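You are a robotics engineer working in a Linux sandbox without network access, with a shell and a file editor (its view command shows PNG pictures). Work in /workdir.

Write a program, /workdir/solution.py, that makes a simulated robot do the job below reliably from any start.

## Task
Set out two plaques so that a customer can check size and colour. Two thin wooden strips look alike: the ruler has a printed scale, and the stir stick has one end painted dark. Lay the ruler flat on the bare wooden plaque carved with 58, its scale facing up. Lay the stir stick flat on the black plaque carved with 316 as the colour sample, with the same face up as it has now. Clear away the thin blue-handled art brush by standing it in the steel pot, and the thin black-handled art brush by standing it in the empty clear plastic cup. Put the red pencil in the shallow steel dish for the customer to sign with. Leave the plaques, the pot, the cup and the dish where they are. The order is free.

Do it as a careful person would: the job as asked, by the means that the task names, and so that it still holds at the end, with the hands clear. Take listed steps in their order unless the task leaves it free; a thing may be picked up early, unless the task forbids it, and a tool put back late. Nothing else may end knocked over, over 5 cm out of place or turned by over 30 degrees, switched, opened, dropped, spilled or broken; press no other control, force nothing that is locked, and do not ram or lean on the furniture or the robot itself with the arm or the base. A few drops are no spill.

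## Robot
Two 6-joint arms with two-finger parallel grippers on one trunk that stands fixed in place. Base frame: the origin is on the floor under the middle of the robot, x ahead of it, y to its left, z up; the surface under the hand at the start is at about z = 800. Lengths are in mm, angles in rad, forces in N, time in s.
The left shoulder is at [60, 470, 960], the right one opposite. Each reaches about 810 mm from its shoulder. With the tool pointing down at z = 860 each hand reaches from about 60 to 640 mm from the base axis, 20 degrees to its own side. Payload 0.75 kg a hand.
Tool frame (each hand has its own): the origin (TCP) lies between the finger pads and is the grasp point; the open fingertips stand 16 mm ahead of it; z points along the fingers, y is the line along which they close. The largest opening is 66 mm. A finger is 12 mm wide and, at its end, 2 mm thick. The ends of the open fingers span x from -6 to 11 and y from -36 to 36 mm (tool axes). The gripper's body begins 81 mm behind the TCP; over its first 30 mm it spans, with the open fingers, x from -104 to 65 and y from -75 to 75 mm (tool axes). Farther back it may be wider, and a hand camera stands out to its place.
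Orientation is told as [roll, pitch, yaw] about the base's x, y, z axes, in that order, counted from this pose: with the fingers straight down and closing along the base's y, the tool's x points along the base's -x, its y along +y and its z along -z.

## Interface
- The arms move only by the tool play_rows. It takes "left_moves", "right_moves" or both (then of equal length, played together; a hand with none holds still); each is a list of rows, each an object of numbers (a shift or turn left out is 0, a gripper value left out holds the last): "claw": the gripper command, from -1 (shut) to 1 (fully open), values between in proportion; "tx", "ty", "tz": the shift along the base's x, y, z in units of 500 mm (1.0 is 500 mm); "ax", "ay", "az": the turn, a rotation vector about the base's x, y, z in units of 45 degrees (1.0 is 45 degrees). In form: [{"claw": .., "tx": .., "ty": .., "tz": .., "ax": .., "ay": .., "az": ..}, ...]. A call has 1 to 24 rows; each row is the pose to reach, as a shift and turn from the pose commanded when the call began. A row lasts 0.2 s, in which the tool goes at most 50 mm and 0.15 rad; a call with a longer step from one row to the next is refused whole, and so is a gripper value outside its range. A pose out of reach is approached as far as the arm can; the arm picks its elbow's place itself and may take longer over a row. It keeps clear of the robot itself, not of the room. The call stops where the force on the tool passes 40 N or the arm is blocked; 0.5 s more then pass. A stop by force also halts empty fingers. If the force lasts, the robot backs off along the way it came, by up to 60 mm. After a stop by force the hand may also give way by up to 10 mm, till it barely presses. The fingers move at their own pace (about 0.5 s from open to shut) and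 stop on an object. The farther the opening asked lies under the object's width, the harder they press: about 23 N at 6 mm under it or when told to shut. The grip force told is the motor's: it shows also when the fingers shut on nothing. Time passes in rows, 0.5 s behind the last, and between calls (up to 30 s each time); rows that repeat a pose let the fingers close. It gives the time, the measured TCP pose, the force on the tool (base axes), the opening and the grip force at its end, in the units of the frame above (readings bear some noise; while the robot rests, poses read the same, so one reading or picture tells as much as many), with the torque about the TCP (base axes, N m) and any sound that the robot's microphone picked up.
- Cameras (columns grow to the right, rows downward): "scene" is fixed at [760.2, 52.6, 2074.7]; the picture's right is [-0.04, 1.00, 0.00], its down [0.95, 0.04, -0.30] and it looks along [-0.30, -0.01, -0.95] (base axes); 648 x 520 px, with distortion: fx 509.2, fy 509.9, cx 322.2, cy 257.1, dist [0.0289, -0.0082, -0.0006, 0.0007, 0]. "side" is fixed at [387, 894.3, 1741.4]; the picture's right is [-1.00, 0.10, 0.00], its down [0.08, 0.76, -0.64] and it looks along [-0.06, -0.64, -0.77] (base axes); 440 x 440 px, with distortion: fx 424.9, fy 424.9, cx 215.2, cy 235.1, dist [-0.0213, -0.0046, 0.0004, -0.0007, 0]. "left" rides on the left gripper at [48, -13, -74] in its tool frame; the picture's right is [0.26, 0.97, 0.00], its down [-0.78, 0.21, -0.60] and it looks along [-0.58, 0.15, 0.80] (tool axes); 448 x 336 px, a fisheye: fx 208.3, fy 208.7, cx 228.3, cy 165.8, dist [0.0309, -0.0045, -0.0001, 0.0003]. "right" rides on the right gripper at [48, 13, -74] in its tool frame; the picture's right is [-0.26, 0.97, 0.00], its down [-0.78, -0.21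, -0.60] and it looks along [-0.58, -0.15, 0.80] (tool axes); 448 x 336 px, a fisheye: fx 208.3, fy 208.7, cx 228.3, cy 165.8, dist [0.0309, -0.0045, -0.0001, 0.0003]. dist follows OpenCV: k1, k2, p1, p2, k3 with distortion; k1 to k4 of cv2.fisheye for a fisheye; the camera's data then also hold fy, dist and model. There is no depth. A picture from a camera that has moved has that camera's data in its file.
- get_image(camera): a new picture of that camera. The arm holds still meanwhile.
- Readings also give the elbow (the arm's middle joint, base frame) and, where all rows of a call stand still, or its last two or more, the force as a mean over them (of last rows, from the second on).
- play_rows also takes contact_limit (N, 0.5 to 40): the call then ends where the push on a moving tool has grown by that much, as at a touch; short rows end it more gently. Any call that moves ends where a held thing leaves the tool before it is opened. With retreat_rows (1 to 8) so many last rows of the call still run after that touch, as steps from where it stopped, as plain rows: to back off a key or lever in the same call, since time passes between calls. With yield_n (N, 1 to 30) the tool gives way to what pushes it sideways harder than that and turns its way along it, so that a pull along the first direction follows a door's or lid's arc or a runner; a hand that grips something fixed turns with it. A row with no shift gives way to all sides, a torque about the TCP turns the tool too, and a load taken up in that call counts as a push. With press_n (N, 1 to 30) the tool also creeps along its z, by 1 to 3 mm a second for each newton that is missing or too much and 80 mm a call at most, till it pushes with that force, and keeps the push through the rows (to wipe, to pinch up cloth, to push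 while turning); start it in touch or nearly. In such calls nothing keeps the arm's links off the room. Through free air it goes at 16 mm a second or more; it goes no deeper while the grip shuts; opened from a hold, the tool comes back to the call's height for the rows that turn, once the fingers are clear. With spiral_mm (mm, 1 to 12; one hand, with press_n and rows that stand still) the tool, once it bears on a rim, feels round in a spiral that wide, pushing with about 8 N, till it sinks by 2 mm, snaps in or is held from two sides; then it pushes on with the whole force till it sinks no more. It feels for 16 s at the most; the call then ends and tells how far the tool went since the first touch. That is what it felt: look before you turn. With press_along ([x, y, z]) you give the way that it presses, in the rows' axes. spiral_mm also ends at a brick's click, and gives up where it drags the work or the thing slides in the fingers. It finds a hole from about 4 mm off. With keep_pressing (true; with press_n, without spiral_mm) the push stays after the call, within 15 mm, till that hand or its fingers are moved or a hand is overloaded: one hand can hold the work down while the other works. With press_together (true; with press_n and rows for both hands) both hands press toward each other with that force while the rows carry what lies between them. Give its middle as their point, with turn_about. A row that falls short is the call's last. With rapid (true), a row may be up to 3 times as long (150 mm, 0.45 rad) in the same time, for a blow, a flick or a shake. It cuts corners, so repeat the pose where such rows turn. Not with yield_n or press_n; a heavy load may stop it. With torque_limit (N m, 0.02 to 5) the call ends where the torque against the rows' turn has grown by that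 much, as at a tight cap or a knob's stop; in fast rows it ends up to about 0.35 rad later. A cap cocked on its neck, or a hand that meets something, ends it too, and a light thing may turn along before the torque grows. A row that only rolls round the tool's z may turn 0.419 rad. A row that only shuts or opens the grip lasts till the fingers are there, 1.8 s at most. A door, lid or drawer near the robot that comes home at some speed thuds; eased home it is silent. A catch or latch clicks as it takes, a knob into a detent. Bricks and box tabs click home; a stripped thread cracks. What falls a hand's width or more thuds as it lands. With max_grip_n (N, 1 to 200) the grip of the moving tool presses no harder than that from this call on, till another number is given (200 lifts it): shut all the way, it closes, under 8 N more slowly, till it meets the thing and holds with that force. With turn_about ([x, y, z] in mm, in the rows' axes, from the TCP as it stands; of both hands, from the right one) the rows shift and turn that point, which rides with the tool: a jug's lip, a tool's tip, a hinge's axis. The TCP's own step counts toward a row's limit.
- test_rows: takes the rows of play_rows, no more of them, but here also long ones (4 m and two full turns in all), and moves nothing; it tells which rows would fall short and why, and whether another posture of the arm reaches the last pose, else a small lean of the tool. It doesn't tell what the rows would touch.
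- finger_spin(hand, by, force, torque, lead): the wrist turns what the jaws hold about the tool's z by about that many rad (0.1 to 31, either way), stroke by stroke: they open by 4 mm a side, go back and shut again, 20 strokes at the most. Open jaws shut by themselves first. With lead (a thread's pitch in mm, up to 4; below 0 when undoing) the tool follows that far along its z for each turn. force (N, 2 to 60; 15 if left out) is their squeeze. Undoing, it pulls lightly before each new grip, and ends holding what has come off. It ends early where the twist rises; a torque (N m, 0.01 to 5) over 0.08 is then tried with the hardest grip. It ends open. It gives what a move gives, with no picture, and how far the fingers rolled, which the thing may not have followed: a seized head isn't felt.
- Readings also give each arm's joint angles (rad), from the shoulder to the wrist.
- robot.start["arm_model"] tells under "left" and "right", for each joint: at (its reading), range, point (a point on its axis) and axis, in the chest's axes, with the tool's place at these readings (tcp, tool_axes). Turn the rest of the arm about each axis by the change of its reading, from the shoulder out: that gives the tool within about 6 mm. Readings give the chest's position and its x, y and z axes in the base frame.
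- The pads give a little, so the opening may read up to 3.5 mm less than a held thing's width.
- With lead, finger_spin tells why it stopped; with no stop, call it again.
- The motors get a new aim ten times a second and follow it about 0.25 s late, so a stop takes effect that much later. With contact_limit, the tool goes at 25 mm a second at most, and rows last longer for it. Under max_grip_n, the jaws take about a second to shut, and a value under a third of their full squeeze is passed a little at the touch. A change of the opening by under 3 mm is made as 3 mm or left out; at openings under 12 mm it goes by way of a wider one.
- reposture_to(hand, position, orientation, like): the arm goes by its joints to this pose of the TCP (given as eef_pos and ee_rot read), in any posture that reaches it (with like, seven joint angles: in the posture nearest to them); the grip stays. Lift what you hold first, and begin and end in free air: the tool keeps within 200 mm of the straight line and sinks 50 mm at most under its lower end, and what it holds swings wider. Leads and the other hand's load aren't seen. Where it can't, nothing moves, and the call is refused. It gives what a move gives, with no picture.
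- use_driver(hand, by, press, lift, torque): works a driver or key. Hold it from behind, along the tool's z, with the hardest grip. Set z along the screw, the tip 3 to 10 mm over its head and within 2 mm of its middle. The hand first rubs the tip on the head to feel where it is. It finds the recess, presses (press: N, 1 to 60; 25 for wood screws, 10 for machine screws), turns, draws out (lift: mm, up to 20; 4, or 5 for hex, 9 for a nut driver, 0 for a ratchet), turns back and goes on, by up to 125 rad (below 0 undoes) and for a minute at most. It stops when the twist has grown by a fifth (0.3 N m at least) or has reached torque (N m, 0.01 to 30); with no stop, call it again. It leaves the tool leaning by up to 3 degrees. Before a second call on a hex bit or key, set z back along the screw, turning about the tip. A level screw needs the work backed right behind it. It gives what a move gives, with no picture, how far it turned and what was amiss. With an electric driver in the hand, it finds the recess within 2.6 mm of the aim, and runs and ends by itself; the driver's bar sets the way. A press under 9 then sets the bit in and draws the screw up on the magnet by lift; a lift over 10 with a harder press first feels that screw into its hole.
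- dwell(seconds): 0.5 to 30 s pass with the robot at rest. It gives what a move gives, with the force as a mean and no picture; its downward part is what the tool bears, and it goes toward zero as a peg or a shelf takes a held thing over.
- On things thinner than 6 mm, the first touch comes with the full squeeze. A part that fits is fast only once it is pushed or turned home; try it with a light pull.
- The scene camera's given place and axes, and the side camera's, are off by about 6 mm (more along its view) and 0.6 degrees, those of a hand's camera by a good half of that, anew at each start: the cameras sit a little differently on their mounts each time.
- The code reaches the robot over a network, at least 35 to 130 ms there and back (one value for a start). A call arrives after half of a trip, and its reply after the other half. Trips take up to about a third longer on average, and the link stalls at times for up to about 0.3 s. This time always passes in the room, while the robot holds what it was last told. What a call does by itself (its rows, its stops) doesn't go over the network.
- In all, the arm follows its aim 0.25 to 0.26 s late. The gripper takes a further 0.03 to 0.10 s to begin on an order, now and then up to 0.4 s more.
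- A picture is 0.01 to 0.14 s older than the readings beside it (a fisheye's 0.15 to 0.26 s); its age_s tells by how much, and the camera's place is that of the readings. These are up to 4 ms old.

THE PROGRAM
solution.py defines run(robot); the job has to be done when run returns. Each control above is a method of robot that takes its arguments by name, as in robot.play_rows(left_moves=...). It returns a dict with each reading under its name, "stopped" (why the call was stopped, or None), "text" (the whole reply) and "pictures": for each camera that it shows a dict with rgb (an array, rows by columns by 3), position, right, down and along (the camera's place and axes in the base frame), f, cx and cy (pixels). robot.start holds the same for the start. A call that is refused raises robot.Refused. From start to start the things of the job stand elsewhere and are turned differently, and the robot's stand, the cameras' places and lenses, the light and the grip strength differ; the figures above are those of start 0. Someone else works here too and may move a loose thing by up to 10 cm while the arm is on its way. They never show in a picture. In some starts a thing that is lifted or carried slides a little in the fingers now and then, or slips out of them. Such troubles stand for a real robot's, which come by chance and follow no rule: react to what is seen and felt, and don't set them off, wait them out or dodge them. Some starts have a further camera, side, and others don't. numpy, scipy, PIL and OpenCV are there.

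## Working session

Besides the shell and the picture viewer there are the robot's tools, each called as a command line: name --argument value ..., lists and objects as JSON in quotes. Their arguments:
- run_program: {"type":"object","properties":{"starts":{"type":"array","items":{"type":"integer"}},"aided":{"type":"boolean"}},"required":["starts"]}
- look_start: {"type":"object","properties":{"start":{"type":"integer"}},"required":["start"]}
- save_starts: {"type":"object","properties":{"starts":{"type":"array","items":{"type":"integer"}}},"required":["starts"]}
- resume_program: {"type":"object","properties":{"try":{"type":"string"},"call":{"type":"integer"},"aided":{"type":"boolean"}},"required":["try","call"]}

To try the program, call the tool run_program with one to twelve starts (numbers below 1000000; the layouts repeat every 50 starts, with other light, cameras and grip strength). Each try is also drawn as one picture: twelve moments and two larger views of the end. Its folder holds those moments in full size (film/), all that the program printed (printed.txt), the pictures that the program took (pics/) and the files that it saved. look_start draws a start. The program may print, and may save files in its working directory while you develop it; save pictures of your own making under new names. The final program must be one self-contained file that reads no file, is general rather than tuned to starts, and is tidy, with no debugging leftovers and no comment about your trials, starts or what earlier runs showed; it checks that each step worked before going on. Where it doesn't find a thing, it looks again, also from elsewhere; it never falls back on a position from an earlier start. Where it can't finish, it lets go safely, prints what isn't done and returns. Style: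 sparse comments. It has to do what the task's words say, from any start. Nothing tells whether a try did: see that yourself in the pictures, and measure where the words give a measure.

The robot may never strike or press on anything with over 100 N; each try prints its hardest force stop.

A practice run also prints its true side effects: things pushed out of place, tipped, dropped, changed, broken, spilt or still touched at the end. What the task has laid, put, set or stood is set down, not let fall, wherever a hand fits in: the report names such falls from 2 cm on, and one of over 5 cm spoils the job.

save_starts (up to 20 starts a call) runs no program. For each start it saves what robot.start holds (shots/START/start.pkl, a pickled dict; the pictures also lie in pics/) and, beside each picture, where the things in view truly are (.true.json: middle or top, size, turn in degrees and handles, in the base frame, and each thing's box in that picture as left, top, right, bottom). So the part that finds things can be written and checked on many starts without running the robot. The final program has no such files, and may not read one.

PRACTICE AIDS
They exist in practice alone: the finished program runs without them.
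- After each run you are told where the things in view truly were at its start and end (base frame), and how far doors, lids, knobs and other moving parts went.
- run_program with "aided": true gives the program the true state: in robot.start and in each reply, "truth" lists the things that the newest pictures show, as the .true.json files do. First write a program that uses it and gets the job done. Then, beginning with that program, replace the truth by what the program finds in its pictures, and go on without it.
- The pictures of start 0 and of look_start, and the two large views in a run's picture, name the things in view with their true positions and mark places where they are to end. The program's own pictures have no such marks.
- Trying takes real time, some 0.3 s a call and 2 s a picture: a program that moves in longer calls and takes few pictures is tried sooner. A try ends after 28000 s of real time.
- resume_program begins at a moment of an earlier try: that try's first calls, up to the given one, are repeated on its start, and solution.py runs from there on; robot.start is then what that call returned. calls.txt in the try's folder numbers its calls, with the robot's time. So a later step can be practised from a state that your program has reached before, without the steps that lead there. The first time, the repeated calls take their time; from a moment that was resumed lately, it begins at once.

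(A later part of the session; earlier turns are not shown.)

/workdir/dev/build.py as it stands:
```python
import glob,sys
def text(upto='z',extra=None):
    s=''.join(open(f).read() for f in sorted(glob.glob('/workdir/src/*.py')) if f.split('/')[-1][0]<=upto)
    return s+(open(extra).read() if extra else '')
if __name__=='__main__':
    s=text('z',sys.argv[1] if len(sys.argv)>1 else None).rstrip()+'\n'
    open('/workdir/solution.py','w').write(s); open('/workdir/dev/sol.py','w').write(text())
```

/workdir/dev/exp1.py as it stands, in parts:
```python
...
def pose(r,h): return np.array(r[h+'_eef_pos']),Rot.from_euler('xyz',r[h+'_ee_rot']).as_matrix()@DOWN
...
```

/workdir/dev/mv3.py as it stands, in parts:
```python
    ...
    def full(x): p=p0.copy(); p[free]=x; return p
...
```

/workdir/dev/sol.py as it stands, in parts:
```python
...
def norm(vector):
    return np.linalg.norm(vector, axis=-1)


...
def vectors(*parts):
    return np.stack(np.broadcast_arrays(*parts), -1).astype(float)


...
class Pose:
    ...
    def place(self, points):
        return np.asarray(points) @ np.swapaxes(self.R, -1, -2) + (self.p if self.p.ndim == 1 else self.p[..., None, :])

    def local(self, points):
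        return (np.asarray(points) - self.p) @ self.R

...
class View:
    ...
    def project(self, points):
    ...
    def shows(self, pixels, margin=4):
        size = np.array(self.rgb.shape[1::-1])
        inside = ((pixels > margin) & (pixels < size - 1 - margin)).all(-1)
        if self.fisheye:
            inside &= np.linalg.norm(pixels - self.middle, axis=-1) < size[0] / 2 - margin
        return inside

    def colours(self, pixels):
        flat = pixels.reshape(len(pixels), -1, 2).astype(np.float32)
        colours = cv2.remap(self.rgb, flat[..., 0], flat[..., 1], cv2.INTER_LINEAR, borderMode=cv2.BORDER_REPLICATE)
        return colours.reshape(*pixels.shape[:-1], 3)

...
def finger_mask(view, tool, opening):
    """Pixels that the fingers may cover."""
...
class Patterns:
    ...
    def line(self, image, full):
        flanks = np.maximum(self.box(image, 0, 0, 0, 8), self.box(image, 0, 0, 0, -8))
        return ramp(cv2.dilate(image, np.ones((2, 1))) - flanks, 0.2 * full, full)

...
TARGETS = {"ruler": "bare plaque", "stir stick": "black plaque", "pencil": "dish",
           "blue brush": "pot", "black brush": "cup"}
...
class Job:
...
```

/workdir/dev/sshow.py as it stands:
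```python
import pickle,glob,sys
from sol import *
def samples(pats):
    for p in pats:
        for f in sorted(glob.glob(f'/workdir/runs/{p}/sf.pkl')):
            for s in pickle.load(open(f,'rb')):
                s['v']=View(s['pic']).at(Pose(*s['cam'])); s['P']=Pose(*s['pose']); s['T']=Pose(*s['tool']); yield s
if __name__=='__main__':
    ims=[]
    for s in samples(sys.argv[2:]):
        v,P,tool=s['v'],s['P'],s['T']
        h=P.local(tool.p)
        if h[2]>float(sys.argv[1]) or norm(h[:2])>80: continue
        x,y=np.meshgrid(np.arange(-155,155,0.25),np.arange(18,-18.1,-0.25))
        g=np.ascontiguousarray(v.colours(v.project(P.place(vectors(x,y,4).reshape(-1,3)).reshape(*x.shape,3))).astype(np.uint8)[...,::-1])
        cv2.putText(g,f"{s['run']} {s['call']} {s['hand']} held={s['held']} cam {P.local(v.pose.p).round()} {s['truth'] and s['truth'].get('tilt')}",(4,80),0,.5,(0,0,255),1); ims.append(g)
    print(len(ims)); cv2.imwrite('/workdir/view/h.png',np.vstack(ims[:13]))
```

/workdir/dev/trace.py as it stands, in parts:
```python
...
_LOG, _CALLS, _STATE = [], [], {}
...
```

View /workdir/view/h.png

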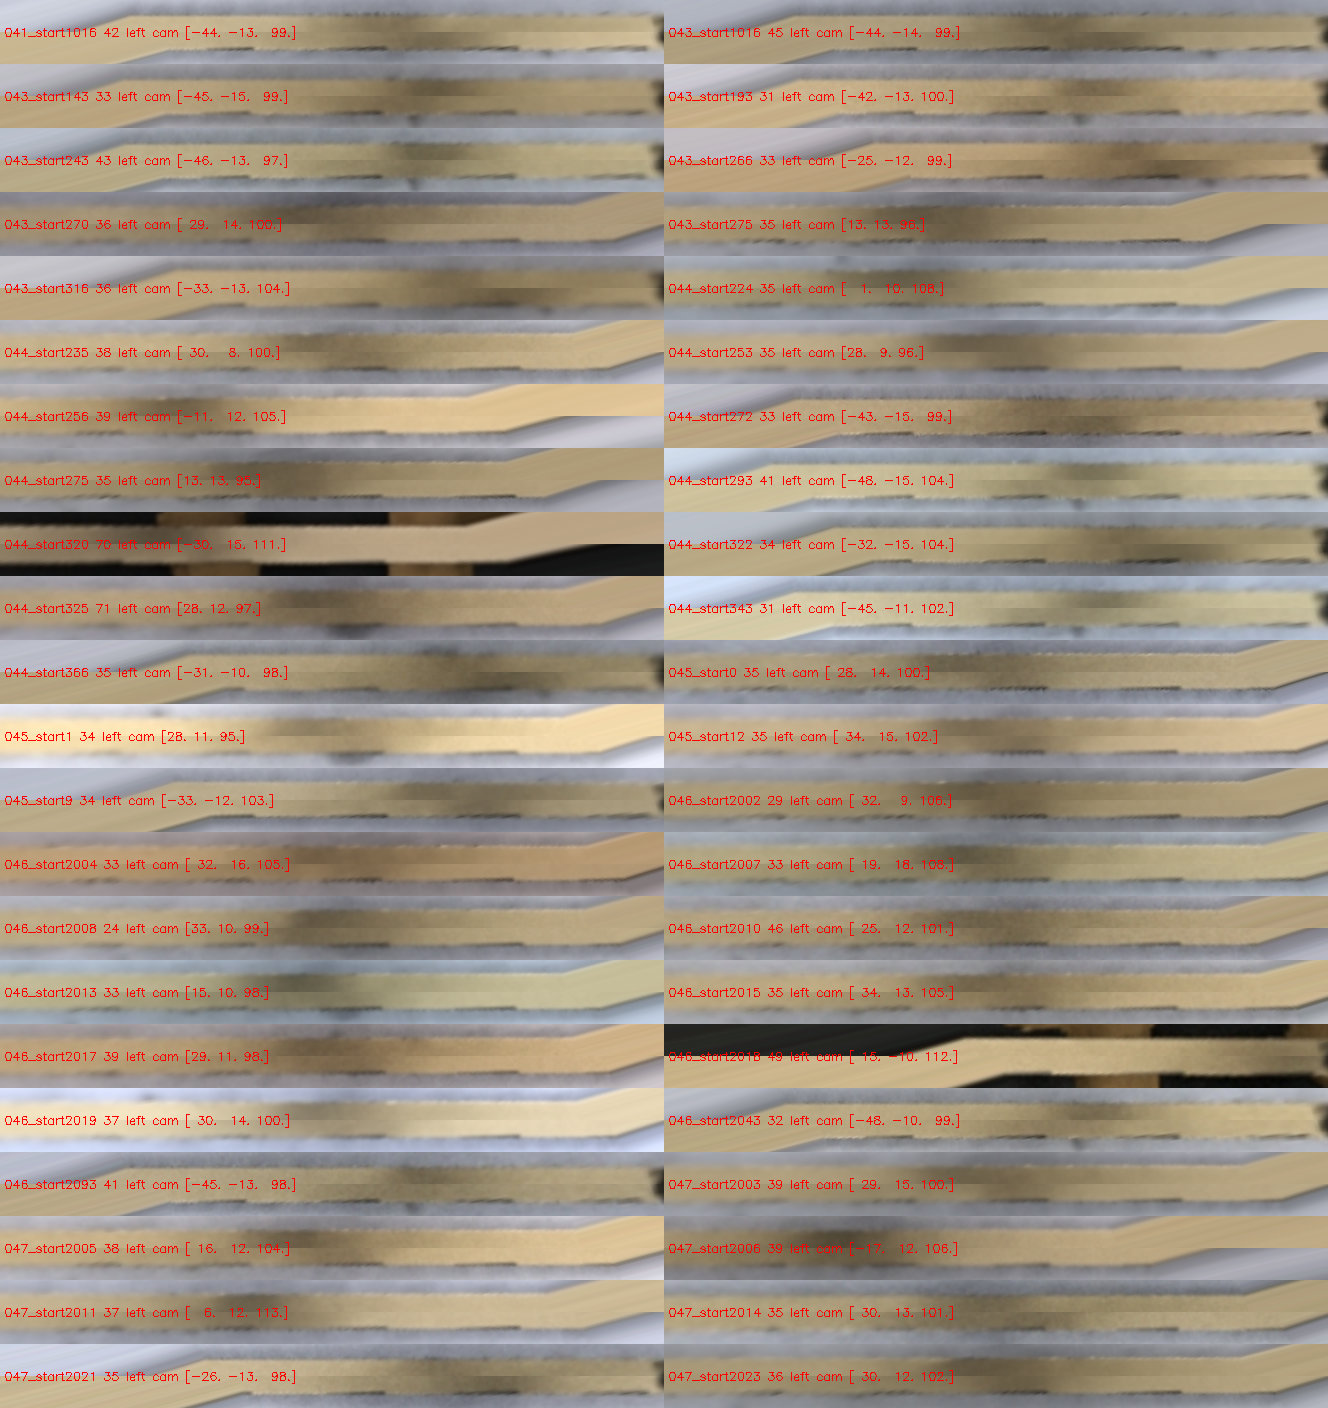

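```bash
cd /workdir/dev; cat trace.py > flipexp.py; cat >> flipexp.py <<'E'

# experiment: only the stir stick; turn it over once on purpose without telling the job
for _k in list(TARGETS):
    if _k != 'stir stick': del TARGETS[_k]
_survey, _turn = Job.survey, Job.turn_over
def _sv(j):
    _survey(j)
    if 'asked' not in _STATE and j.things['stir stick'].pose:
        _STATE['asked'] = 1; j.things['stir stick'].overturned = True
Job.survey = _sv
E
python build.py flipexp.py; grep -n "things\[name\]\|TARGETS" ../src/*.py
```

```text
../src/g_job.py:3:TARGETS = {"ruler": "bare plaque", "stir stick": "black plaque", "pencil": "dish",
../src/g_job.py:15:        self.targets = {self.things[name]: self.things[target] for name, target in TARGETS.items()}
../src/g_job.py:94:            border = None if self.things[name].pose else self.top.border(axis)
../src/g_job.py:96:                world.put(self.things[name], border[0])
../src/g_job.py:97:                self.things[name].length = border[1]
```

run_program --starts '[4001,4002,4003,4004,4005,4006,4007,4008,4010,4011]' --aided true

```text
start 4001: the program ran to its end; ended at 130 s after 70 calls; force stops 0; side effects: stir stick tipped; picture: runs/052_start4001/film.png
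truly, at the start (base frame, mm): ruler middle [392.0, -379.0, 801.0], turned -91.0 degrees; bare plaque middle [625.0, -351.0, 809.0], turned 80.0 degrees; stir stick middle [436.0, 154.0, 802.0], turned -92.0 degrees; black plaque middle [560.0, 160.0, 809.0], turned -90.0 degrees; art brush middle [274.0, 302.0, 805.0], turned 100.0 degrees; brush pot middle [437.0, -78.0, 852.0], turned 82.0 degrees; art brush middle [285.0, -327.0, 805.0], turned -113.0 degrees; mixing cup middle [309.0, -94.0, 843.0], turned 126.0 degrees; pencil middle [306.0, 145.0, 804.0], turned 0.0 degrees; steel parts dish middle [430.0, 591.0, 820.0], turned 45.0 degrees
truly, at the end (base frame, mm): ruler middle [392.0, -379.0, 801.0], turned -91.0 degrees; bare plaque middle [625.0, -351.0, 809.0], turned 80.0 degrees; stir stick middle [549.0, 161.0, 821.0], turned -90.0 degrees; black plaque middle [560.0, 160.0, 809.0], turned -90.0 degrees; art brush middle [274.0, 302.0, 805.0], turned 100.0 degrees; brush pot middle [437.0, -78.0, 852.0], turned 82.0 degrees; art brush middle [285.0, -327.0, 805.0], turned -113.0 degrees; mixing cup middle [309.0, -94.0, 843.0], turned 126.0 degrees; pencil middle [306.0, 145.0, 804.0], turned 0.0 degrees; steel parts dish middle [430.0, 591.0, 820.0], turned 45.0 degrees

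start 4002: the program ran to its end; ended at 123 s after 67 calls; force stops 0; side effects: stir stick tipped; picture: runs/052_start4002/film.png
truly, at the start (base frame, mm): ruler middle [470.0, -370.0, 801.0], turned -90.0 degrees; bare plaque middle [604.0, -397.0, 809.0], turned 95.0 degrees; stir stick middle [470.0, 140.0, 802.0], turned -90.0 degrees; black plaque middle [610.0, 111.0, 809.0], turned -90.0 degrees; art brush middle [386.0, 316.0, 805.0], turned 80.0 degrees; brush pot middle [500.0, -110.0, 852.0], turned -90.0 degrees; art brush middle [383.0, -545.0, 805.0], turned 105.0 degrees; mixing cup middle [347.0, -189.0, 843.0], turned -9.0 degrees; pencil middle [395.0, -30.0, 804.0], turned -58.0 degrees; steel parts dish middle [439.0, 521.0, 820.0], turned -95.0 degrees
truly, at the end (base frame, mm): ruler middle [470.0, -370.0, 801.0], turned -90.0 degrees; bare plaque middle [604.0, -397.0, 809.0], turned 95.0 degrees; stir stick middle [602.0, 133.0, 821.0], turned -90.0 degrees; black plaque middle [610.0, 111.0, 809.0], turned -90.0 degrees; art brush middle [386.0, 316.0, 805.0], turned 80.0 degrees; brush pot middle [500.0, -110.0, 852.0], turned -90.0 degrees; art brush middle [383.0, -545.0, 805.0], turned 105.0 degrees; mixing cup middle [347.0, -189.0, 843.0], turned -9.0 degrees; pencil middle [395.0, -30.0, 804.0], turned -58.0 degrees; steel parts dish middle [439.0, 521.0, 820.0], turned -95.0 degrees
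truly, parts that move: middle table drawer slides from 0 (shut) to 320 (open) mm: 0 at the start, 0 to 0 on the way, 0 at the end

start 4003: the program ran to its end; ended at 162 s after 95 calls; force stops 0; side effects: stir stick tipped; picture: runs/052_start4003/film.png
truly, at the start (base frame, mm): ruler middle [420.0, -320.0, 801.0], turned -90.0 degrees; bare plaque middle [523.0, -400.0, 809.0], turned -89.0 degrees; stir stick middle [420.0, 190.0, 802.0], turned -90.0 degrees; black plaque middle [560.0, 160.0, 809.0], turned -90.0 degrees; art brush middle [298.0, 327.0, 805.0], turned -50.0 degrees; brush pot middle [450.0, -60.0, 852.0], turned -90.0 degrees; art brush middle [271.0, -353.0, 805.0], turned -72.0 degrees; mixing cup middle [333.0, -169.0, 843.0], turned 104.0 degrees; pencil middle [315.0, -16.0, 804.0], turned 20.0 degrees; steel parts dish middle [355.0, 544.0, 820.0], turned 76.0 degrees
truly, at the end (base frame, mm): ruler middle [420.0, -320.0, 801.0], turned -90.0 degrees; bare plaque middle [523.0, -400.0, 809.0], turned -89.0 degrees; stir stick middle [562.0, 162.0, 821.0], turned -90.0 degrees; black plaque middle [560.0, 160.0, 809.0], turned -90.0 degrees; art brush middle [287.0, 338.0, 804.0], turned -51.0 degrees; brush pot middle [450.0, -60.0, 852.0], turned -90.0 degrees; art brush middle [271.0, -353.0, 805.0], turned -72.0 degrees; mixing cup middle [333.0, -169.0, 843.0], turned 104.0 degrees; pencil middle [315.0, -16.0, 804.0], turned 20.0 degrees; steel parts dish middle [355.0, 544.0, 820.0], turned 76.0 degrees
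Trying again: the stir stick slipped out of the fingers.

start 4004: the program ran to its end; ended at 117 s after 68 calls; force stops 0; side effects: stir stick tipped; picture: runs/052_start4004/film.png
truly, at the start (base frame, mm): ruler middle [420.0, -370.0, 801.0], turned -90.0 degrees; bare plaque middle [590.0, -432.0, 809.0], turned 101.0 degrees; stir stick middle [444.0, 107.0, 802.0], turned -93.0 degrees; black plaque middle [560.0, 111.0, 809.0], turned -90.0 degrees; art brush middle [279.0, 216.0, 805.0], turned -63.0 degrees; brush pot middle [440.0, -145.0, 852.0], turned -1.0 degrees; art brush middle [298.0, -467.0, 805.0], turned 125.0 degrees; mixing cup middle [286.0, -192.0, 843.0], turned 141.0 degrees; pencil middle [373.0, -1.0, 804.0], turned 63.0 degrees; steel parts dish middle [451.0, 517.0, 820.0], turned -133.0 degrees
truly, at the end (base frame, mm): ruler middle [420.0, -370.0, 801.0], turned -90.0 degrees; bare plaque middle [590.0, -432.0, 809.0], turned 101.0 degrees; stir stick middle [550.0, 127.0, 821.0], turned 90.0 degrees; black plaque middle [560.0, 111.0, 809.0], turned -90.0 degrees; art brush middle [279.0, 216.0, 805.0], turned -63.0 degrees; brush pot middle [440.0, -145.0, 852.0], turned -1.0 degrees; art brush middle [298.0, -467.0, 805.0], turned 125.0 degrees; mixing cup middle [286.0, -192.0, 843.0], turned 141.0 degrees; pencil middle [373.0, -1.0, 804.0], turned 63.0 degrees; steel parts dish middle [451.0, 517.0, 820.0], turned -133.0 degrees

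start 4005: the program ran to its end; ended at 115 s after 66 calls; force stops 0; side effects: stir stick tipped; picture: runs/052_start4005/film.png
truly, at the start (base frame, mm): ruler middle [420.0, -420.0, 801.0], turned -90.0 degrees; bare plaque middle [616.0, -455.0, 809.0], turned 83.0 degrees; stir stick middle [420.0, 90.0, 802.0], turned -90.0 degrees; black plaque middle [565.0, 37.0, 809.0], turned -86.0 degrees; art brush middle [287.0, 184.0, 805.0], turned -61.0 degrees; brush pot middle [421.0, -122.0, 852.0], turned -62.0 degrees; art brush middle [312.0, -415.0, 805.0], turned 106.0 degrees; mixing cup middle [290.0, -194.0, 843.0], turned 124.0 degrees; pencil middle [309.0, 6.0, 804.0], turned -32.0 degrees; steel parts dish middle [413.0, 456.0, 820.0], turned -53.0 degrees
truly, at the end (base frame, mm): ruler middle [420.0, -420.0, 801.0], turned -90.0 degrees; bare plaque middle [616.0, -455.0, 809.0], turned 83.0 degrees; stir stick middle [553.0, 56.0, 821.0], turned 94.0 degrees; black plaque middle [564.0, 38.0, 809.0], turned -86.0 degrees; art brush middle [287.0, 184.0, 805.0], turned -61.0 degrees; brush pot middle [421.0, -122.0, 852.0], turned -62.0 degrees; art brush middle [312.0, -415.0, 805.0], turned 106.0 degrees; mixing cup middle [290.0, -194.0, 843.0], turned 124.0 degrees; pencil middle [309.0, 6.0, 804.0], turned -32.0 degrees; steel parts dish middle [418.0, 458.0, 820.0], turned -53.0 degrees

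start 4006: the program ran to its end; ended at 122 s after 70 calls; force stops 0; side effects: stir stick tipped; picture: runs/052_start4006/film.png
truly, at the start (base frame, mm): ruler middle [471.0, -521.0, 801.0], turned -98.0 degrees; bare plaque middle [622.0, -430.0, 809.0], turned 85.0 degrees; stir stick middle [470.0, 90.0, 802.0], turned -90.0 degrees; black plaque middle [610.0, 60.0, 809.0], turned -90.0 degrees; art brush middle [436.0, 83.0, 805.0], turned -87.0 degrees; brush pot middle [500.0, -160.0, 852.0], turned -90.0 degrees; art brush middle [335.0, -545.0, 805.0], turned -60.0 degrees; mixing cup middle [386.0, -258.0, 843.0], turned 64.0 degrees; pencil middle [361.0, -105.0, 804.0], turned 144.0 degrees; steel parts dish middle [525.0, 375.0, 820.0], turned 97.0 degrees; right table drawer middle [510.0, -305.0, 701.0], slid to 0.0 (shut 0.0, open 320.0)
truly, at the end (base frame, mm): ruler middle [471.0, -521.0, 801.0], turned -98.0 degrees; bare plaque middle [622.0, -430.0, 809.0], turned 85.0 degrees; stir stick middle [591.0, 82.0, 821.0], turned 90.0 degrees; black plaque middle [610.0, 60.0, 809.0], turned -90.0 degrees; art brush middle [436.0, 83.0, 805.0], turned -87.0 degrees; brush pot middle [500.0, -160.0, 852.0], turned -90.0 degrees; art brush middle [335.0, -545.0, 805.0], turned -60.0 degrees; mixing cup middle [386.0, -258.0, 843.0], turned 64.0 degrees; pencil middle [361.0, -105.0, 804.0], turned 144.0 degrees; steel parts dish middle [525.0, 375.0, 820.0], turned 97.0 degrees
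truly, parts that move: right table drawer slides from 0 (shut) to 320 (open) mm: 0 at the start, 0 to 0 on the way, 0 at the end; middle table drawer slides from 0 (shut) to 320 (open) mm: 0 at the start, 0 to 0 on the way, 0 at the end

start 4007: the program ran to its end; ended at 139 s after 85 calls; force stops 0; side effects: stir stick tipped; picture: runs/052_start4007/film.png
truly, at the start (base frame, mm): ruler middle [420.0, -420.0, 801.0], turned -90.0 degrees; bare plaque middle [567.0, -428.0, 809.0], turned -77.0 degrees; stir stick middle [420.0, 90.0, 802.0], turned -90.0 degrees; black plaque middle [560.0, 61.0, 809.0], turned -90.0 degrees; art brush middle [339.0, 248.0, 805.0], turned -84.0 degrees; brush pot middle [426.0, -121.0, 852.0], turned 168.0 degrees; art brush middle [362.0, -460.0, 805.0], turned 93.0 degrees; mixing cup middle [335.0, -254.0, 843.0], turned -65.0 degrees; pencil middle [321.0, 13.0, 804.0], turned 99.0 degrees; steel parts dish middle [466.0, 416.0, 820.0], turned -85.0 degrees
truly, at the end (base frame, mm): ruler middle [420.0, -420.0, 801.0], turned -90.0 degrees; bare plaque middle [567.0, -428.0, 809.0], turned -77.0 degrees; stir stick middle [550.0, 77.0, 821.0], turned 90.0 degrees; black plaque middle [560.0, 61.0, 809.0], turned -90.0 degrees; art brush middle [366.0, 254.0, 805.0], turned -71.0 degrees; brush pot middle [426.0, -121.0, 852.0], turned 168.0 degrees; art brush middle [362.0, -460.0, 805.0], turned 93.0 degrees; mixing cup middle [335.0, -254.0, 843.0], turned -65.0 degrees; pencil middle [321.0, 13.0, 804.0], turned 99.0 degrees; steel parts dish middle [466.0, 416.0, 820.0], turned -85.0 degrees
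Trying again: the stir stick slipped out of the fingers.

start 4008: the program ran to its end; ended at 181 s after 102 calls; force stops 0; side effects: stir stick tipped; picture: runs/052_start4008/film.png
truly, at the start (base frame, mm): ruler middle [433.0, -404.0, 801.0], turned -90.0 degrees; bare plaque middle [558.0, -408.0, 809.0], turned 87.0 degrees; stir stick middle [406.0, 99.0, 802.0], turned -100.0 degrees; black plaque middle [560.0, 61.0, 809.0], turned -90.0 degrees; art brush middle [325.0, 268.0, 805.0], turned -100.0 degrees; brush pot middle [430.0, -123.0, 852.0], turned -167.0 degrees; art brush middle [306.0, -498.0, 805.0], turned 50.0 degrees; mixing cup middle [330.0, -265.0, 843.0], turned 115.0 degrees; pencil middle [261.0, -60.0, 804.0], turned 79.0 degrees; steel parts dish middle [467.0, 493.0, 820.0], turned 120.0 degrees
truly, at the end (base frame, mm): ruler middle [433.0, -404.0, 801.0], turned -90.0 degrees; bare plaque middle [558.0, -408.0, 809.0], turned 87.0 degrees; stir stick middle [550.0, 79.0, 821.0], turned -90.0 degrees; black plaque middle [560.0, 61.0, 809.0], turned -90.0 degrees; art brush middle [325.0, 268.0, 805.0], turned -100.0 degrees; brush pot middle [430.0, -123.0, 852.0], turned -167.0 degrees; art brush middle [306.0, -498.0, 805.0], turned 50.0 degrees; mixing cup middle [330.0, -265.0, 843.0], turned 115.0 degrees; pencil middle [261.0, -60.0, 804.0], turned 79.0 degrees; steel parts dish middle [467.0, 493.0, 820.0], turned 120.0 degrees
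Trying again: the stir stick slipped out of the fingers.
Trying again: the stir stick slipped out of the fingers.

start 4010: the program ran to its end; ended at 156 s after 89 calls; force stops 0; side effects: stir stick tipped; picture: runs/052_start4010/film.png
truly, at the start (base frame, mm): ruler middle [420.0, -320.0, 801.0], turned -90.0 degrees; bare plaque middle [539.0, -408.0, 809.0], turned 88.0 degrees; stir stick middle [420.0, 190.0, 802.0], turned -90.0 degrees; black plaque middle [560.0, 161.0, 809.0], turned -90.0 degrees; art brush middle [338.0, 251.0, 805.0], turned -86.0 degrees; brush pot middle [434.0, -42.0, 852.0], turned 13.0 degrees; art brush middle [373.0, -335.0, 805.0], turned -81.0 degrees; mixing cup middle [282.0, -110.0, 843.0], turned 163.0 degrees; pencil middle [276.0, 138.0, 804.0], turned -92.0 degrees; steel parts dish middle [374.0, 500.0, 820.0], turned 135.0 degrees
truly, at the end (base frame, mm): ruler middle [420.0, -320.0, 801.0], turned -90.0 degrees; bare plaque middle [539.0, -408.0, 809.0], turned 88.0 degrees; stir stick middle [551.0, 168.0, 821.0], turned -89.0 degrees; black plaque middle [560.0, 161.0, 809.0], turned -90.0 degrees; art brush middle [322.0, 162.0, 805.0], turned -88.0 degrees; brush pot middle [434.0, -42.0, 852.0], turned 13.0 degrees; art brush middle [373.0, -335.0, 805.0], turned -81.0 degrees; mixing cup middle [282.0, -110.0, 843.0], turned 163.0 degrees; pencil middle [276.0, 138.0, 804.0], turned -92.0 degrees; steel parts dish middle [374.0, 500.0, 820.0], turned 135.0 degrees
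Trying again: the stir stick slipped out of the fingers.

start 4011: the program ran to its end; ended at 207 s after 120 calls; force stops 0; side effects: stir stick tipped; picture: runs/052_start4011/film.png
truly, at the start (base frame, mm): ruler middle [470.0, -370.0, 801.0], turned -90.0 degrees; bare plaque middle [660.0, -429.0, 809.0], turned -98.0 degrees; stir stick middle [470.0, 140.0, 802.0], turned -90.0 degrees; black plaque middle [606.0, 70.0, 809.0], turned -91.0 degrees; art brush middle [375.0, 283.0, 805.0], turned -97.0 degrees; brush pot middle [463.0, -75.0, 852.0], turned -21.0 degrees; art brush middle [345.0, -440.0, 805.0], turned -52.0 degrees; mixing cup middle [364.0, -232.0, 843.0], turned 97.0 degrees; pencil middle [393.0, 68.0, 804.0], turned 89.0 degrees; steel parts dish middle [408.0, 506.0, 820.0], turned -102.0 degrees; right table drawer middle [511.0, -255.0, 701.0], slid to 0.0 (shut 0.0, open 320.0)
truly, at the end (base frame, mm): ruler middle [470.0, -370.0, 801.0], turned -90.0 degrees; bare plaque middle [660.0, -429.0, 809.0], turned -98.0 degrees; stir stick middle [593.0, 88.0, 821.0], turned 91.0 degrees; black plaque middle [602.0, 73.0, 809.0], turned -90.0 degrees; art brush middle [375.0, 283.0, 805.0], turned -97.0 degrees; brush pot middle [463.0, -75.0, 852.0], turned -21.0 degrees; art brush middle [345.0, -440.0, 805.0], turned -52.0 degrees; mixing cup middle [364.0, -232.0, 843.0], turned 97.0 degrees; pencil middle [393.0, 68.0, 804.0], turned 89.0 degrees; steel parts dish middle [408.0, 506.0, 820.0], turned -102.0 degrees
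truly, parts that move: right table drawer slides from 0 (shut) to 320 (open) mm: 0 at the start, 0 to 0 on the way, 0 at the end; middle table drawer slides from 0 (shut) to 320 (open) mm: 0 at the start, 0 to 0 on the way, 0 at the end
Trying again: the stir stick slipped out of the fingers.
Trying again: the stir stick slipped out of the fingers.
```

```bash
cd /workdir/dev; export OMP_NUM_THREADS=1; R=$(cd ../runs; ls -d 052_*); (echo $R | tr ' ' '\n' | awk 'NR%2' | xargs python sfaces.py >/tmp/a.log 2>&1 &  echo $R | tr ' ' '\n' | awk 'NR%2==0' | xargs python sfaces.py > /tmp/b.log 2>&1; wait); cat > fleck.py <<'E'
from sshow import *
XS=np.arange(-145,145,0.5)
def sees_of(s):
    v=s['v']; covered=finger_mask(v,s['T'],s['opening'])
    def sees(points):
        px=v.project(points); seen=v.shows(px); c,r=np.where(seen[:,None],px,0).astype(int).T
        return seen&~covered[r,c]
    return sees
def flecks(s,reach=45):
    v,P=s['v'],s['P']; sees=sees_of(s)
    side,inset,x=np.meshgrid((-1,1),np.arange(-3,3.1,0.25),XS,indexing='ij')
    pts=P.place(vectors(x,side*(13.5-inset),4).reshape(-1,3)).reshape(*x.shape,3)
    shade=ndimage.gaussian_filter1d(v.colours(v.project(pts.reshape(-1,len(XS),3))).mean(-1).reshape(x.shape),2.5)
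    dips=(ndimage.grey_closing(shade,(1,1,41))-shade)/shade[:,-1:]
    sig=dips[:,8:19].max(1)-np.maximum(dips[:,:3].mean(1),dips[:,-3:].mean(1))
    edge=pts[:,12]; away=norm(edge-v.pose.p)
    ok=sees(edge.reshape(-1,3)).reshape(2,-1)&(away<away.min()+reach)&(XS<58)
    ok=ndimage.binary_erosion(ok,np.ones((1,9)))
    return np.where(ok,np.maximum(sig,0),np.nan)
if __name__=='__main__':
    rows=[]
    for s in samples(sys.argv[2:]):
        h=s['P'].local(s['T'].p)
        if h[2]>36 or s['held']: continue
        f=flecks(s); im=np.full((44,1160,3),255,np.uint8)
        for k,col in ((0,(0,0,255)),(1,(255,0,0))):
            ok=np.isfinite(f[k]); p=np.c_[np.flatnonzero(ok)*2,42-f[k][ok]*130].astype(np.int32)
            for a,b in zip(p,p[1:]):
                if b[0]-a[0]==2: cv2.line(im,tuple(a.tolist()),tuple(b.tolist()),col,1)
        cv2.putText(im,f"{s['run'][4:]} {s['call']} z{s['P'].p[2]:.0f} t{s['truth'] and s['truth']['tilt']}",(850,30),0,.5,(0,0,0),1); rows.append(im)
    print(len(rows)); a=int(sys.argv[1]); cv2.imwrite('/workdir/view/h.png',np.vstack(rows[a:a+36]))
E
python fleck.py 0 '05*'
```

```text
44
```

View /workdir/view/h.png

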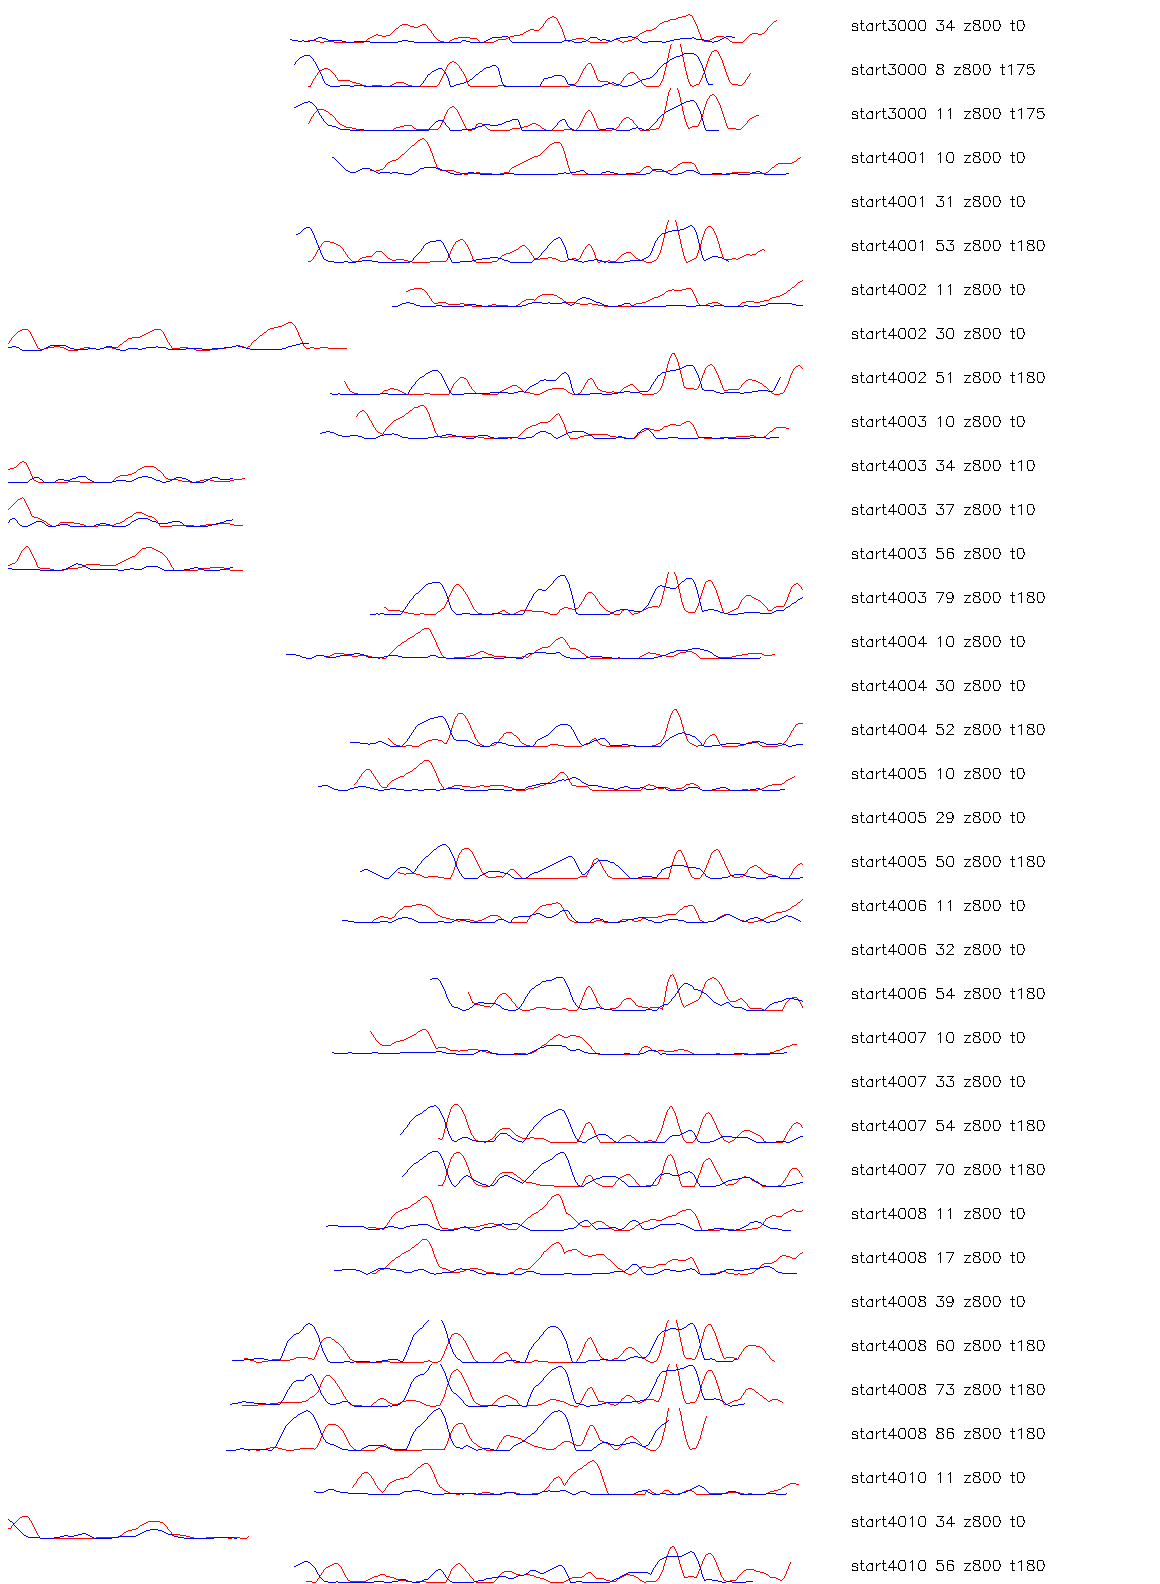

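```bash
cd /workdir/dev; export OMP_NUM_THREADS=1; cat > fleck2.py <<'E'
from fleck import *
import fleck
def data(fn):
    out=[]
    for s in samples(['0*']):
        h=s['P'].local(s['T'].p)
        if h[2]>36 or abs(h[0])>70: continue
        tilt=s['truth']['tilt'] if s['truth'] else 0
        over=s['held'] and len(out) and out[-1]['held'] and out[-1]['run']==s['run']
        kind='table' if not s['held'] and s['P'].p[2]<805 else 'plaque' if not s['held'] else 'over' if over else 'lifted'
        out.append(dict(run=s['run'],call=s['call'],held=s['held'],kind=kind,flip=tilt>90,f=fn(s)))
    return out
def score(a,b):
    A,B=a[1]-a[0],b[1]-b[0]; ok=np.isfinite(A+B)
    if ok.sum()<100: return np.nan
    A,B=(ndimage.gaussian_filter1d(np.where(ok,v,0),6) for v in (A,B))
    return A@B/np.sqrt((A@A)*(B@B)+1e-12)
def report(D,score):
    refs=[d for d in D if d['kind']=='table' and not d['flip']]
    for kind in ('table','lifted','plaque','over'):
        for flip in (False,True):
            T=[d for d in D if d['kind']==kind and d['flip']==flip]
            if not T: continue
            M=np.array([[score(r['f'],t['f']) if r is not t else np.nan for r in refs] for t in T])
            own=np.array([[r['run']==t['run'] for r in refs] for t in T])
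            med=np.nanmedian(M,1); w=np.argsort(med if not flip else -med)[:3]
            print(kind,flip,len(T),'nan %.2f'%np.isnan(M).mean(),np.nanpercentile(M,[0,1,5,50,95,99,100]).round(2),'own',np.nanpercentile(M[own],[0,50,100]).round(2) if own.any() else '',[(T[i]['run'],T[i]['call'],med[i].round(2).item()) for i in w])
if __name__=='__main__':
    report(data(flecks),score)
E
python fleck2.py
```

```text
table False 69 nan 0.02 [0.09 0.3  0.49 0.84 0.96 0.98 0.99] own [0.68 0.93 0.97] [('052_start4010', 11, 0.45), ('052_start4004', 10, 0.5), ('052_start4005', 10, 0.52)]
table True 17 nan 0.01 [-0.89 -0.84 -0.78 -0.47  0.09  0.22  0.39] own [-0.87 -0.61  0.12] [('051_start3000', 11, 0.12), ('052_start4007', 54, -0.14), ('052_start4010', 71, -0.14)]
lifted False 64 nan 1.00 [nan nan nan nan nan nan nan] own [nan nan nan] [('047_start2027', 42, nan), ('046_start2015', 41, nan), ('046_start2017', 44, nan)]
lifted True 13 nan 0.96 [-0.68 -0.66 -0.61 -0.43  0.15  0.27  0.29] own [-0.38 -0.38 -0.38] [('052_start4002', 57, -0.43), ('051_start3000', 16, nan), ('052_start4001', 59, nan)]
plaque False 3 nan 0.10 [0.17 0.21 0.52 0.85 0.95 0.97 0.98] own [0.79 0.87 0.92] [('044_start320', 52, 0.81), ('044_start320', 70, 0.86), ('046_start2018', 49, 0.87)]
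plaque True 1 nan 0.83 [-0.45 -0.43 -0.36 -0.2   0.08  0.21  0.24] own [-0.06 -0.06 -0.06] [('052_start4011', 104, -0.2)]
over False 61 nan 1.00 [nan nan nan nan nan nan nan] own [nan nan nan] [('047_start2028', 44, nan), ('046_start2015', 43, nan), ('046_start2017', 46, nan)]
over True 11 nan 0.96 [-0.59 -0.58 -0.58 -0.29  0.21  0.35  0.39] own [-0.59 -0.59 -0.59] [('052_start4002', 59, -0.29), ('051_start3000', 18, nan), ('052_start4001', 61, nan)]/workdir/dev/fleck2.py:26: RuntimeWarning: All-NaN slice encountered
  med=np.nanmedian(M,1); w=np.argsort(med if not flip else -med)[:3]
numpy/lib/_nanfunctions_impl.py:1406: RuntimeWarning: All-NaN slice encountered
  return _nanquantile_unchecked(
```

```bash
cd /workdir/dev; export OMP_NUM_THREADS=1; cat > fleck3.py <<'E'
from fleck2 import *
import warnings; warnings.simplefilter('ignore')
D=data(flecks)
def sm(v,ok,s): return ndimage.gaussian_filter1d(np.where(ok,v,0),s)
def gain(a,b,least=70,s=4):
    ok=np.isfinite(a+b).all(0)
    if ok.sum()<least: return np.nan
    a,b=sm(a,ok,s)[:,ok],sm(b,ok,s)[:,ok]
    m=a.std(1).argmax(); t=a[m]-a[1-m]; t=t-t.mean()
    return -t@(b[1-m]-a[1-m])/(t@t)
def corr(a,b,least=70,s=4):
    ok=np.isfinite(a+b).all(0)
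    if ok.sum()<least: return np.nan
    a,b=sm(a,ok,s)[:,ok],sm(b,ok,s)[:,ok]
    m=a.std(1).argmax(); t=a[m]-a[1-m]
    return -np.corrcoef(t,b[1-m])[0,1]
def ratio(a,b,least=70,s=3):
    ok=np.isfinite(b).all(0)
    if ok.sum()<least: return np.nan
    b=sm(b,ok,s)[:,ok]
    return -b[1].std()/b[0].std()
def level(a,b,least=70,s=3):
    ok=np.isfinite(b).all(0)
    if ok.sum()<least: return np.nan
    b=sm(b,ok,s)[:,ok]
    return -b[1].std()*10
def resid(a,b,least=70,s=4):
    ok=np.isfinite(a+b).all(0)
    if ok.sum()<least: return np.nan
    a,b=sm(a,ok,s)[:,ok],sm(b,ok,s)[:,ok]
    c=lambda u,v: np.corrcoef(u.ravel(),v.ravel())[0,1]
    return c(a,b)-c(a[::-1],b)
if __name__=='__main__':
  for f in (gain,corr,ratio,level,resid):
    print('##',f.__name__); report(D,f)
E
python fleck3.py
```

```text
## gain
table False 69 nan 0.01 [-0.73 -0.37 -0.25 -0.04  0.11  0.22  0.7 ] own [-0.31 -0.02  0.18] [('047_start2014', 33, -0.2), ('052_start4004', 10, -0.18), ('044_start272', 33, -0.17)]
table True 17 nan 0.00 [-2.29 -1.61 -1.27 -0.59 -0.02  0.21  0.52] own [-1.44 -0.82  0.31] [('052_start4005', 50, -0.18000000715255737), ('051_start3000', 11, -0.28999999165534973), ('051_start3000', 8, -0.3199999928474426)]
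lifted False 64 nan 0.10 [-2.01 -0.51 -0.35 -0.04  0.23  1.56  4.36] own [-0.3  -0.01  0.22] [('047_start2027', 42, -0.22), ('052_start4006', 16, -0.18), ('046_start2093', 46, -0.13)]
lifted True 13 nan 0.15 [-5.67 -2.93 -2.02 -0.97 -0.19  0.65  2.02] own [-4.49 -1.14  0.34] [('052_start4005', 56, -0.46), ('052_start4004', 58, -0.49), ('052_start4011', 95, -0.91)]
plaque False 3 nan 0.02 [-1.18 -0.61 -0.41 -0.06  0.1   0.26  0.73] own [-0.12 -0.09 -0.06] [('044_start320', 52, -0.1), ('046_start2018', 49, -0.05), ('044_start320', 70, -0.02)]
plaque True 1 nan 0.29 [-1.69 -1.59 -1.4  -0.64 -0.21  0.22  0.48] own [-0.64 -0.08  0.48] [('052_start4011', 104, -0.64)]
over False 61 nan 0.11 [-4.59 -2.24 -0.99 -0.05  0.78  1.93  4.24] own [-1.72 -0.01  0.92] [('046_start2010', 54, -1.7), ('045_start1', 41, -0.89), ('047_start2003', 47, -0.77)]
over True 11 nan 0.17 [-5.33 -2.38 -1.71 -0.69 -0.05  0.9   3.15] own [-2.41 -0.98  0.33] [('052_start4005', 58, -0.26), ('051_start3000', 18, -0.27), ('052_start4004', 60, -0.61)]
## corr
table False 69 nan 0.01 [-0.8  -0.61 -0.44  0.09  0.43  0.53  0.66] own [-0.31  0.23  0.43] [('052_start4004', 10, -0.52), ('044_start224', 35, -0.43), ('052_start4007', 10, -0.38)]
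table True 17 nan 0.00 [-0.95 -0.89 -0.82 -0.55  0.01  0.21  0.44] own [-0.86 -0.53  0.38] [('052_start4005', 50, -0.13), ('051_start3000', 8, -0.31), ('052_start4004', 52, -0.31)]
lifted False 64 nan 0.10 [-0.97 -0.85 -0.73  0.    0.65  0.79  0.94] own [-0.9  -0.03  0.7 ] [('043_start316', 41, -0.73), ('046_start2093', 46, -0.69), ('052_start4011', 16, -0.68)]
lifted True 13 nan 0.15 [-0.99 -0.98 -0.97 -0.79 -0.14  0.42  0.67] own [-0.98 -0.64  0.38] [('052_start4005', 56, -0.39), ('052_start4004', 58, -0.45), ('052_start4003', 85, -0.74)]
plaque False 3 nan 0.02 [-0.77 -0.76 -0.65 -0.03  0.34  0.41  0.42] own [-0.07 -0.03  0.24] [('046_start2018', 49, -0.21), ('044_start320', 52, -0.09), ('044_start320', 70, 0.17)]
plaque True 1 nan 0.29 [-0.75 -0.74 -0.71 -0.41 -0.05  0.1   0.14] own [-0.3  -0.08  0.14] [('052_start4011', 104, -0.41)]
over False 61 nan 0.11 [-0.97 -0.87 -0.7   0.03  0.62  0.76  0.91] own [-0.93  0.03  0.71] [('046_start2010', 54, -0.8), ('044_start272', 41, -0.7), ('047_start2014', 44, -0.63)]
over True 11 nan 0.17 [-0.99 -0.97 -0.94 -0.68 -0.02  0.52  0.68] own [-0.93 -0.66  0.45] [('052_start4002', 59, -0.42), ('052_start4005', 58, -0.42), ('051_start3000', 18, -0.49)]
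## ratio
table False 69 nan 0.01 [-0.84 -0.84 -0.46 -0.23 -0.12 -0.1  -0.1 ] own [-0.84 -0.23 -0.13] [('047_start2014', 33, -0.84), ('044_start366', 35, -0.65), ('047_start2027', 36, -0.5)]
table True 17 nan 0.00 [-1.9  -1.9  -1.9  -1.2  -0.85 -0.85 -0.85] own [-1.9  -1.42 -0.95] [('051_start3000', 11, -0.8500000238418579), ('052_start4007', 54, -0.949999988079071), ('052_start4007', 70, -1.0199999809265137)]
lifted False 64 nan 0.00 [-0.34 -0.34 -0.26 -0.12 -0.05 -0.04 -0.04] own [-0.34 -0.11 -0.04] [('052_start4004', 16, -0.3400000035762787), ('044_start320', 76, -0.3199999928474426), ('052_start4002', 16, -0.30000001192092896)]
lifted True 13 nan 0.08 [-3.25 -3.25 -3.25 -1.29 -0.96 -0.96 -0.96] own [-3.25 -1.4  -0.96] [('052_start4007', 75, -0.96), ('052_start4004', 58, -1.09), ('052_start4010', 77, -1.17)]
plaque False 3 nan 0.00 [-0.46 -0.46 -0.46 -0.4  -0.24 -0.24 -0.24] own [-0.46 -0.4  -0.24] [('044_start320', 70, -0.46000000834465027), ('044_start320', 52, -0.4000000059604645), ('046_start2018', 49, -0.23999999463558197)]
plaque True 1 nan 0.00 [-1.68 -1.68 -1.68 -1.68 -1.68 -1.68 -1.68] own [-1.68 -1.68 -1.68] [('052_start4011', 104, -1.6799999475479126)]
over False 61 nan 0.00 [-8.84 -8.84 -6.49 -0.36 -0.07 -0.04 -0.04] own [-8.84 -0.38 -0.04] [('046_start2019', 44, -8.84000015258789), ('045_start12', 43, -7.03000020980835), ('046_start2015', 43, -6.559999942779541)]
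over True 11 nan 0.09 [-3.35 -3.35 -3.35 -0.85 -0.33 -0.33 -0.33] own [-3.35 -1.11 -0.33] [('052_start4005', 58, -0.33), ('051_start3000', 18, -0.49), ('052_start4004', 60, -0.57)]
## level
table False 69 nan 0.01 [-0.62 -0.62 -0.27 -0.15 -0.09 -0.05 -0.05] own [-0.62 -0.15 -0.11] [('047_start2014', 33, -0.62), ('044_start366', 35, -0.34), ('044_start272', 33, -0.3)]
table True 17 nan 0.00 [-1.01 -1.01 -1.01 -0.66 -0.54 -0.54 -0.54] own [-1.01 -0.83 -0.54] [('052_start4010', 71, -0.5400000214576721), ('052_start4007', 70, -0.5400000214576721), ('051_start3000', 11, -0.5400000214576721)]
lifted False 64 nan 0.00 [-0.2  -0.2  -0.16 -0.08 -0.03 -0.03 -0.03] own [-0.2  -0.07 -0.03] [('047_start2023', 42, -0.20000000298023224), ('044_start320', 76, -0.20000000298023224), ('052_start4004', 16, -0.17000000178813934)]
lifted True 13 nan 0.08 [-1.07 -1.07 -1.07 -0.79 -0.71 -0.71 -0.71] own [-1.07 -0.78 -0.71] [('052_start4004', 58, -0.71), ('052_start4006', 59, -0.71), ('052_start4007', 75, -0.72)]
plaque False 3 nan 0.00 [-0.28 -0.28 -0.28 -0.28 -0.26 -0.26 -0.26] own [-0.28 -0.28 -0.26] [('044_start320', 52, -0.2800000011920929), ('044_start320', 70, -0.2800000011920929), ('046_start2018', 49, -0.25999999046325684)]
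plaque True 1 nan 0.00 [-0.8 -0.8 -0.8 -0.8 -0.8 -0.8 -0.8] own [-0.8 -0.8 -0.8] [('052_start4011', 104, -0.800000011920929)]
over False 61 nan 0.00 [-1.73 -1.73 -1.41 -0.21 -0.05 -0.03 -0.03] own [-1.73 -0.22 -0.03] [('046_start2017', 46, -1.7300000190734863), ('047_start2029', 49, -1.6100000143051147), ('046_start2004', 41, -1.4600000381469727)]
over True 11 nan 0.09 [-1.31 -1.31 -1.31 -0.66 -0.28 -0.28 -0.28] own [-1.31 -0.69 -0.37] [('051_start3000', 18, -0.28), ('052_start4005', 58, -0.37), ('052_start4007', 77, -0.56)]
## resid
table False 69 nan 0.01 [0.1  0.3  0.48 1.02 1.25 1.3  1.34] own [0.48 1.16 1.29] [('047_start2014', 33, 0.47), ('052_start4010', 11, 0.5), ('052_start4004', 10, 0.57)]
table True 17 nan 0.00 [-1.3  -0.98 -0.82 -0.44  0.01  0.11  0.26] own [-1.09 -0.55  0.06] [('051_start3000', 11, 0.02), ('052_start4010', 71, -0.14), ('052_start4007', 54, -0.19)]
lifted False 64 nan 0.10 [-0.47 -0.03  0.41  1.11  1.29  1.34  1.4 ] own [0.84 1.17 1.36] [('052_start4011', 37, 0.77), ('052_start4004', 16, 0.88), ('052_start4006', 16, 0.89)]
lifted True 13 nan 0.15 [-1.37 -1.23 -1.13 -0.62 -0.15  0.11  0.23] own [-1.37 -0.46  0.18] [('052_start4010', 77, -0.25), ('051_start3000', 16, -0.32), ('052_start4001', 59, -0.33)]
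plaque False 3 nan 0.02 [0.17 0.21 0.51 0.99 1.23 1.26 1.32] own [0.96 1.   1.19] [('044_start320', 52, 0.9), ('044_start320', 70, 1.03), ('046_start2018', 49, 1.1)]
plaque True 1 nan 0.29 [-0.36 -0.36 -0.35 -0.11  0.19  0.42  0.44] own [-0.06  0.06  0.18] [('052_start4011', 104, -0.11)]
over False 61 nan 0.11 [-0.91 -0.47 -0.23  0.65  1.22  1.36  1.53] own [-0.5   0.74  1.33] [('044_start325', 79, -0.34), ('046_start2019', 44, -0.31), ('046_start2010', 54, -0.23)]
over True 11 nan 0.17 [-1.37 -1.03 -0.88 -0.15  0.72  0.8   0.85] own [-1.05 -0.21  0.71] [('051_start3000', 18, 0.72), ('052_start4005', 58, 0.45), ('052_start4010', 79, 0.03)]
```

```bash
cd /workdir/dev; export OMP_NUM_THREADS=1; cat > fleck4.py <<'E'
from fleck import *
want=[tuple(a.split(':')) for a in sys.argv[1:]]; rows=[]
for run,call in want:
  for s in samples([run]):
    if str(s['call'])!=call: continue
    v,P=s['v'],s['P']
    x,y=np.meshgrid(np.arange(-90,70,0.125),np.r_[np.arange(18,9,-0.125),np.arange(-9,-18,-0.125)])
    g=np.ascontiguousarray(v.colours(v.project(P.place(vectors(x,y,4).reshape(-1,3)).reshape(*x.shape,3))).astype(np.uint8)[...,::-1])
    cv2.putText(g,f"{run} {call} cam {P.local(v.pose.p).round()}",(4,76),0,.5,(0,0,255),1)
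    f=flecks(s); im=np.full((44,g.shape[1],3),255,np.uint8)
    for k,col in ((0,(0,0,255)),(1,(255,0,0))):
        ok=np.isfinite(f[k]); p=np.c_[(XS[ok]+90)*8,42-f[k][ok]*130].astype(np.int32)
        for a,b in zip(p,p[1:]):
            if b[0]-a[0]==4: cv2.line(im,tuple(a.tolist()),tuple(b.tolist()),col,1)
    rows+=[g,im]
cv2.imwrite('/workdir/view/h.png',np.vstack(rows))
E
python fleck4.py 047_start2014:33 044_start366:35 047_start2027:36 044_start320:70 052_start4011:104 052_start4007:54 051_start3000:11
```

```text
(no output)
```

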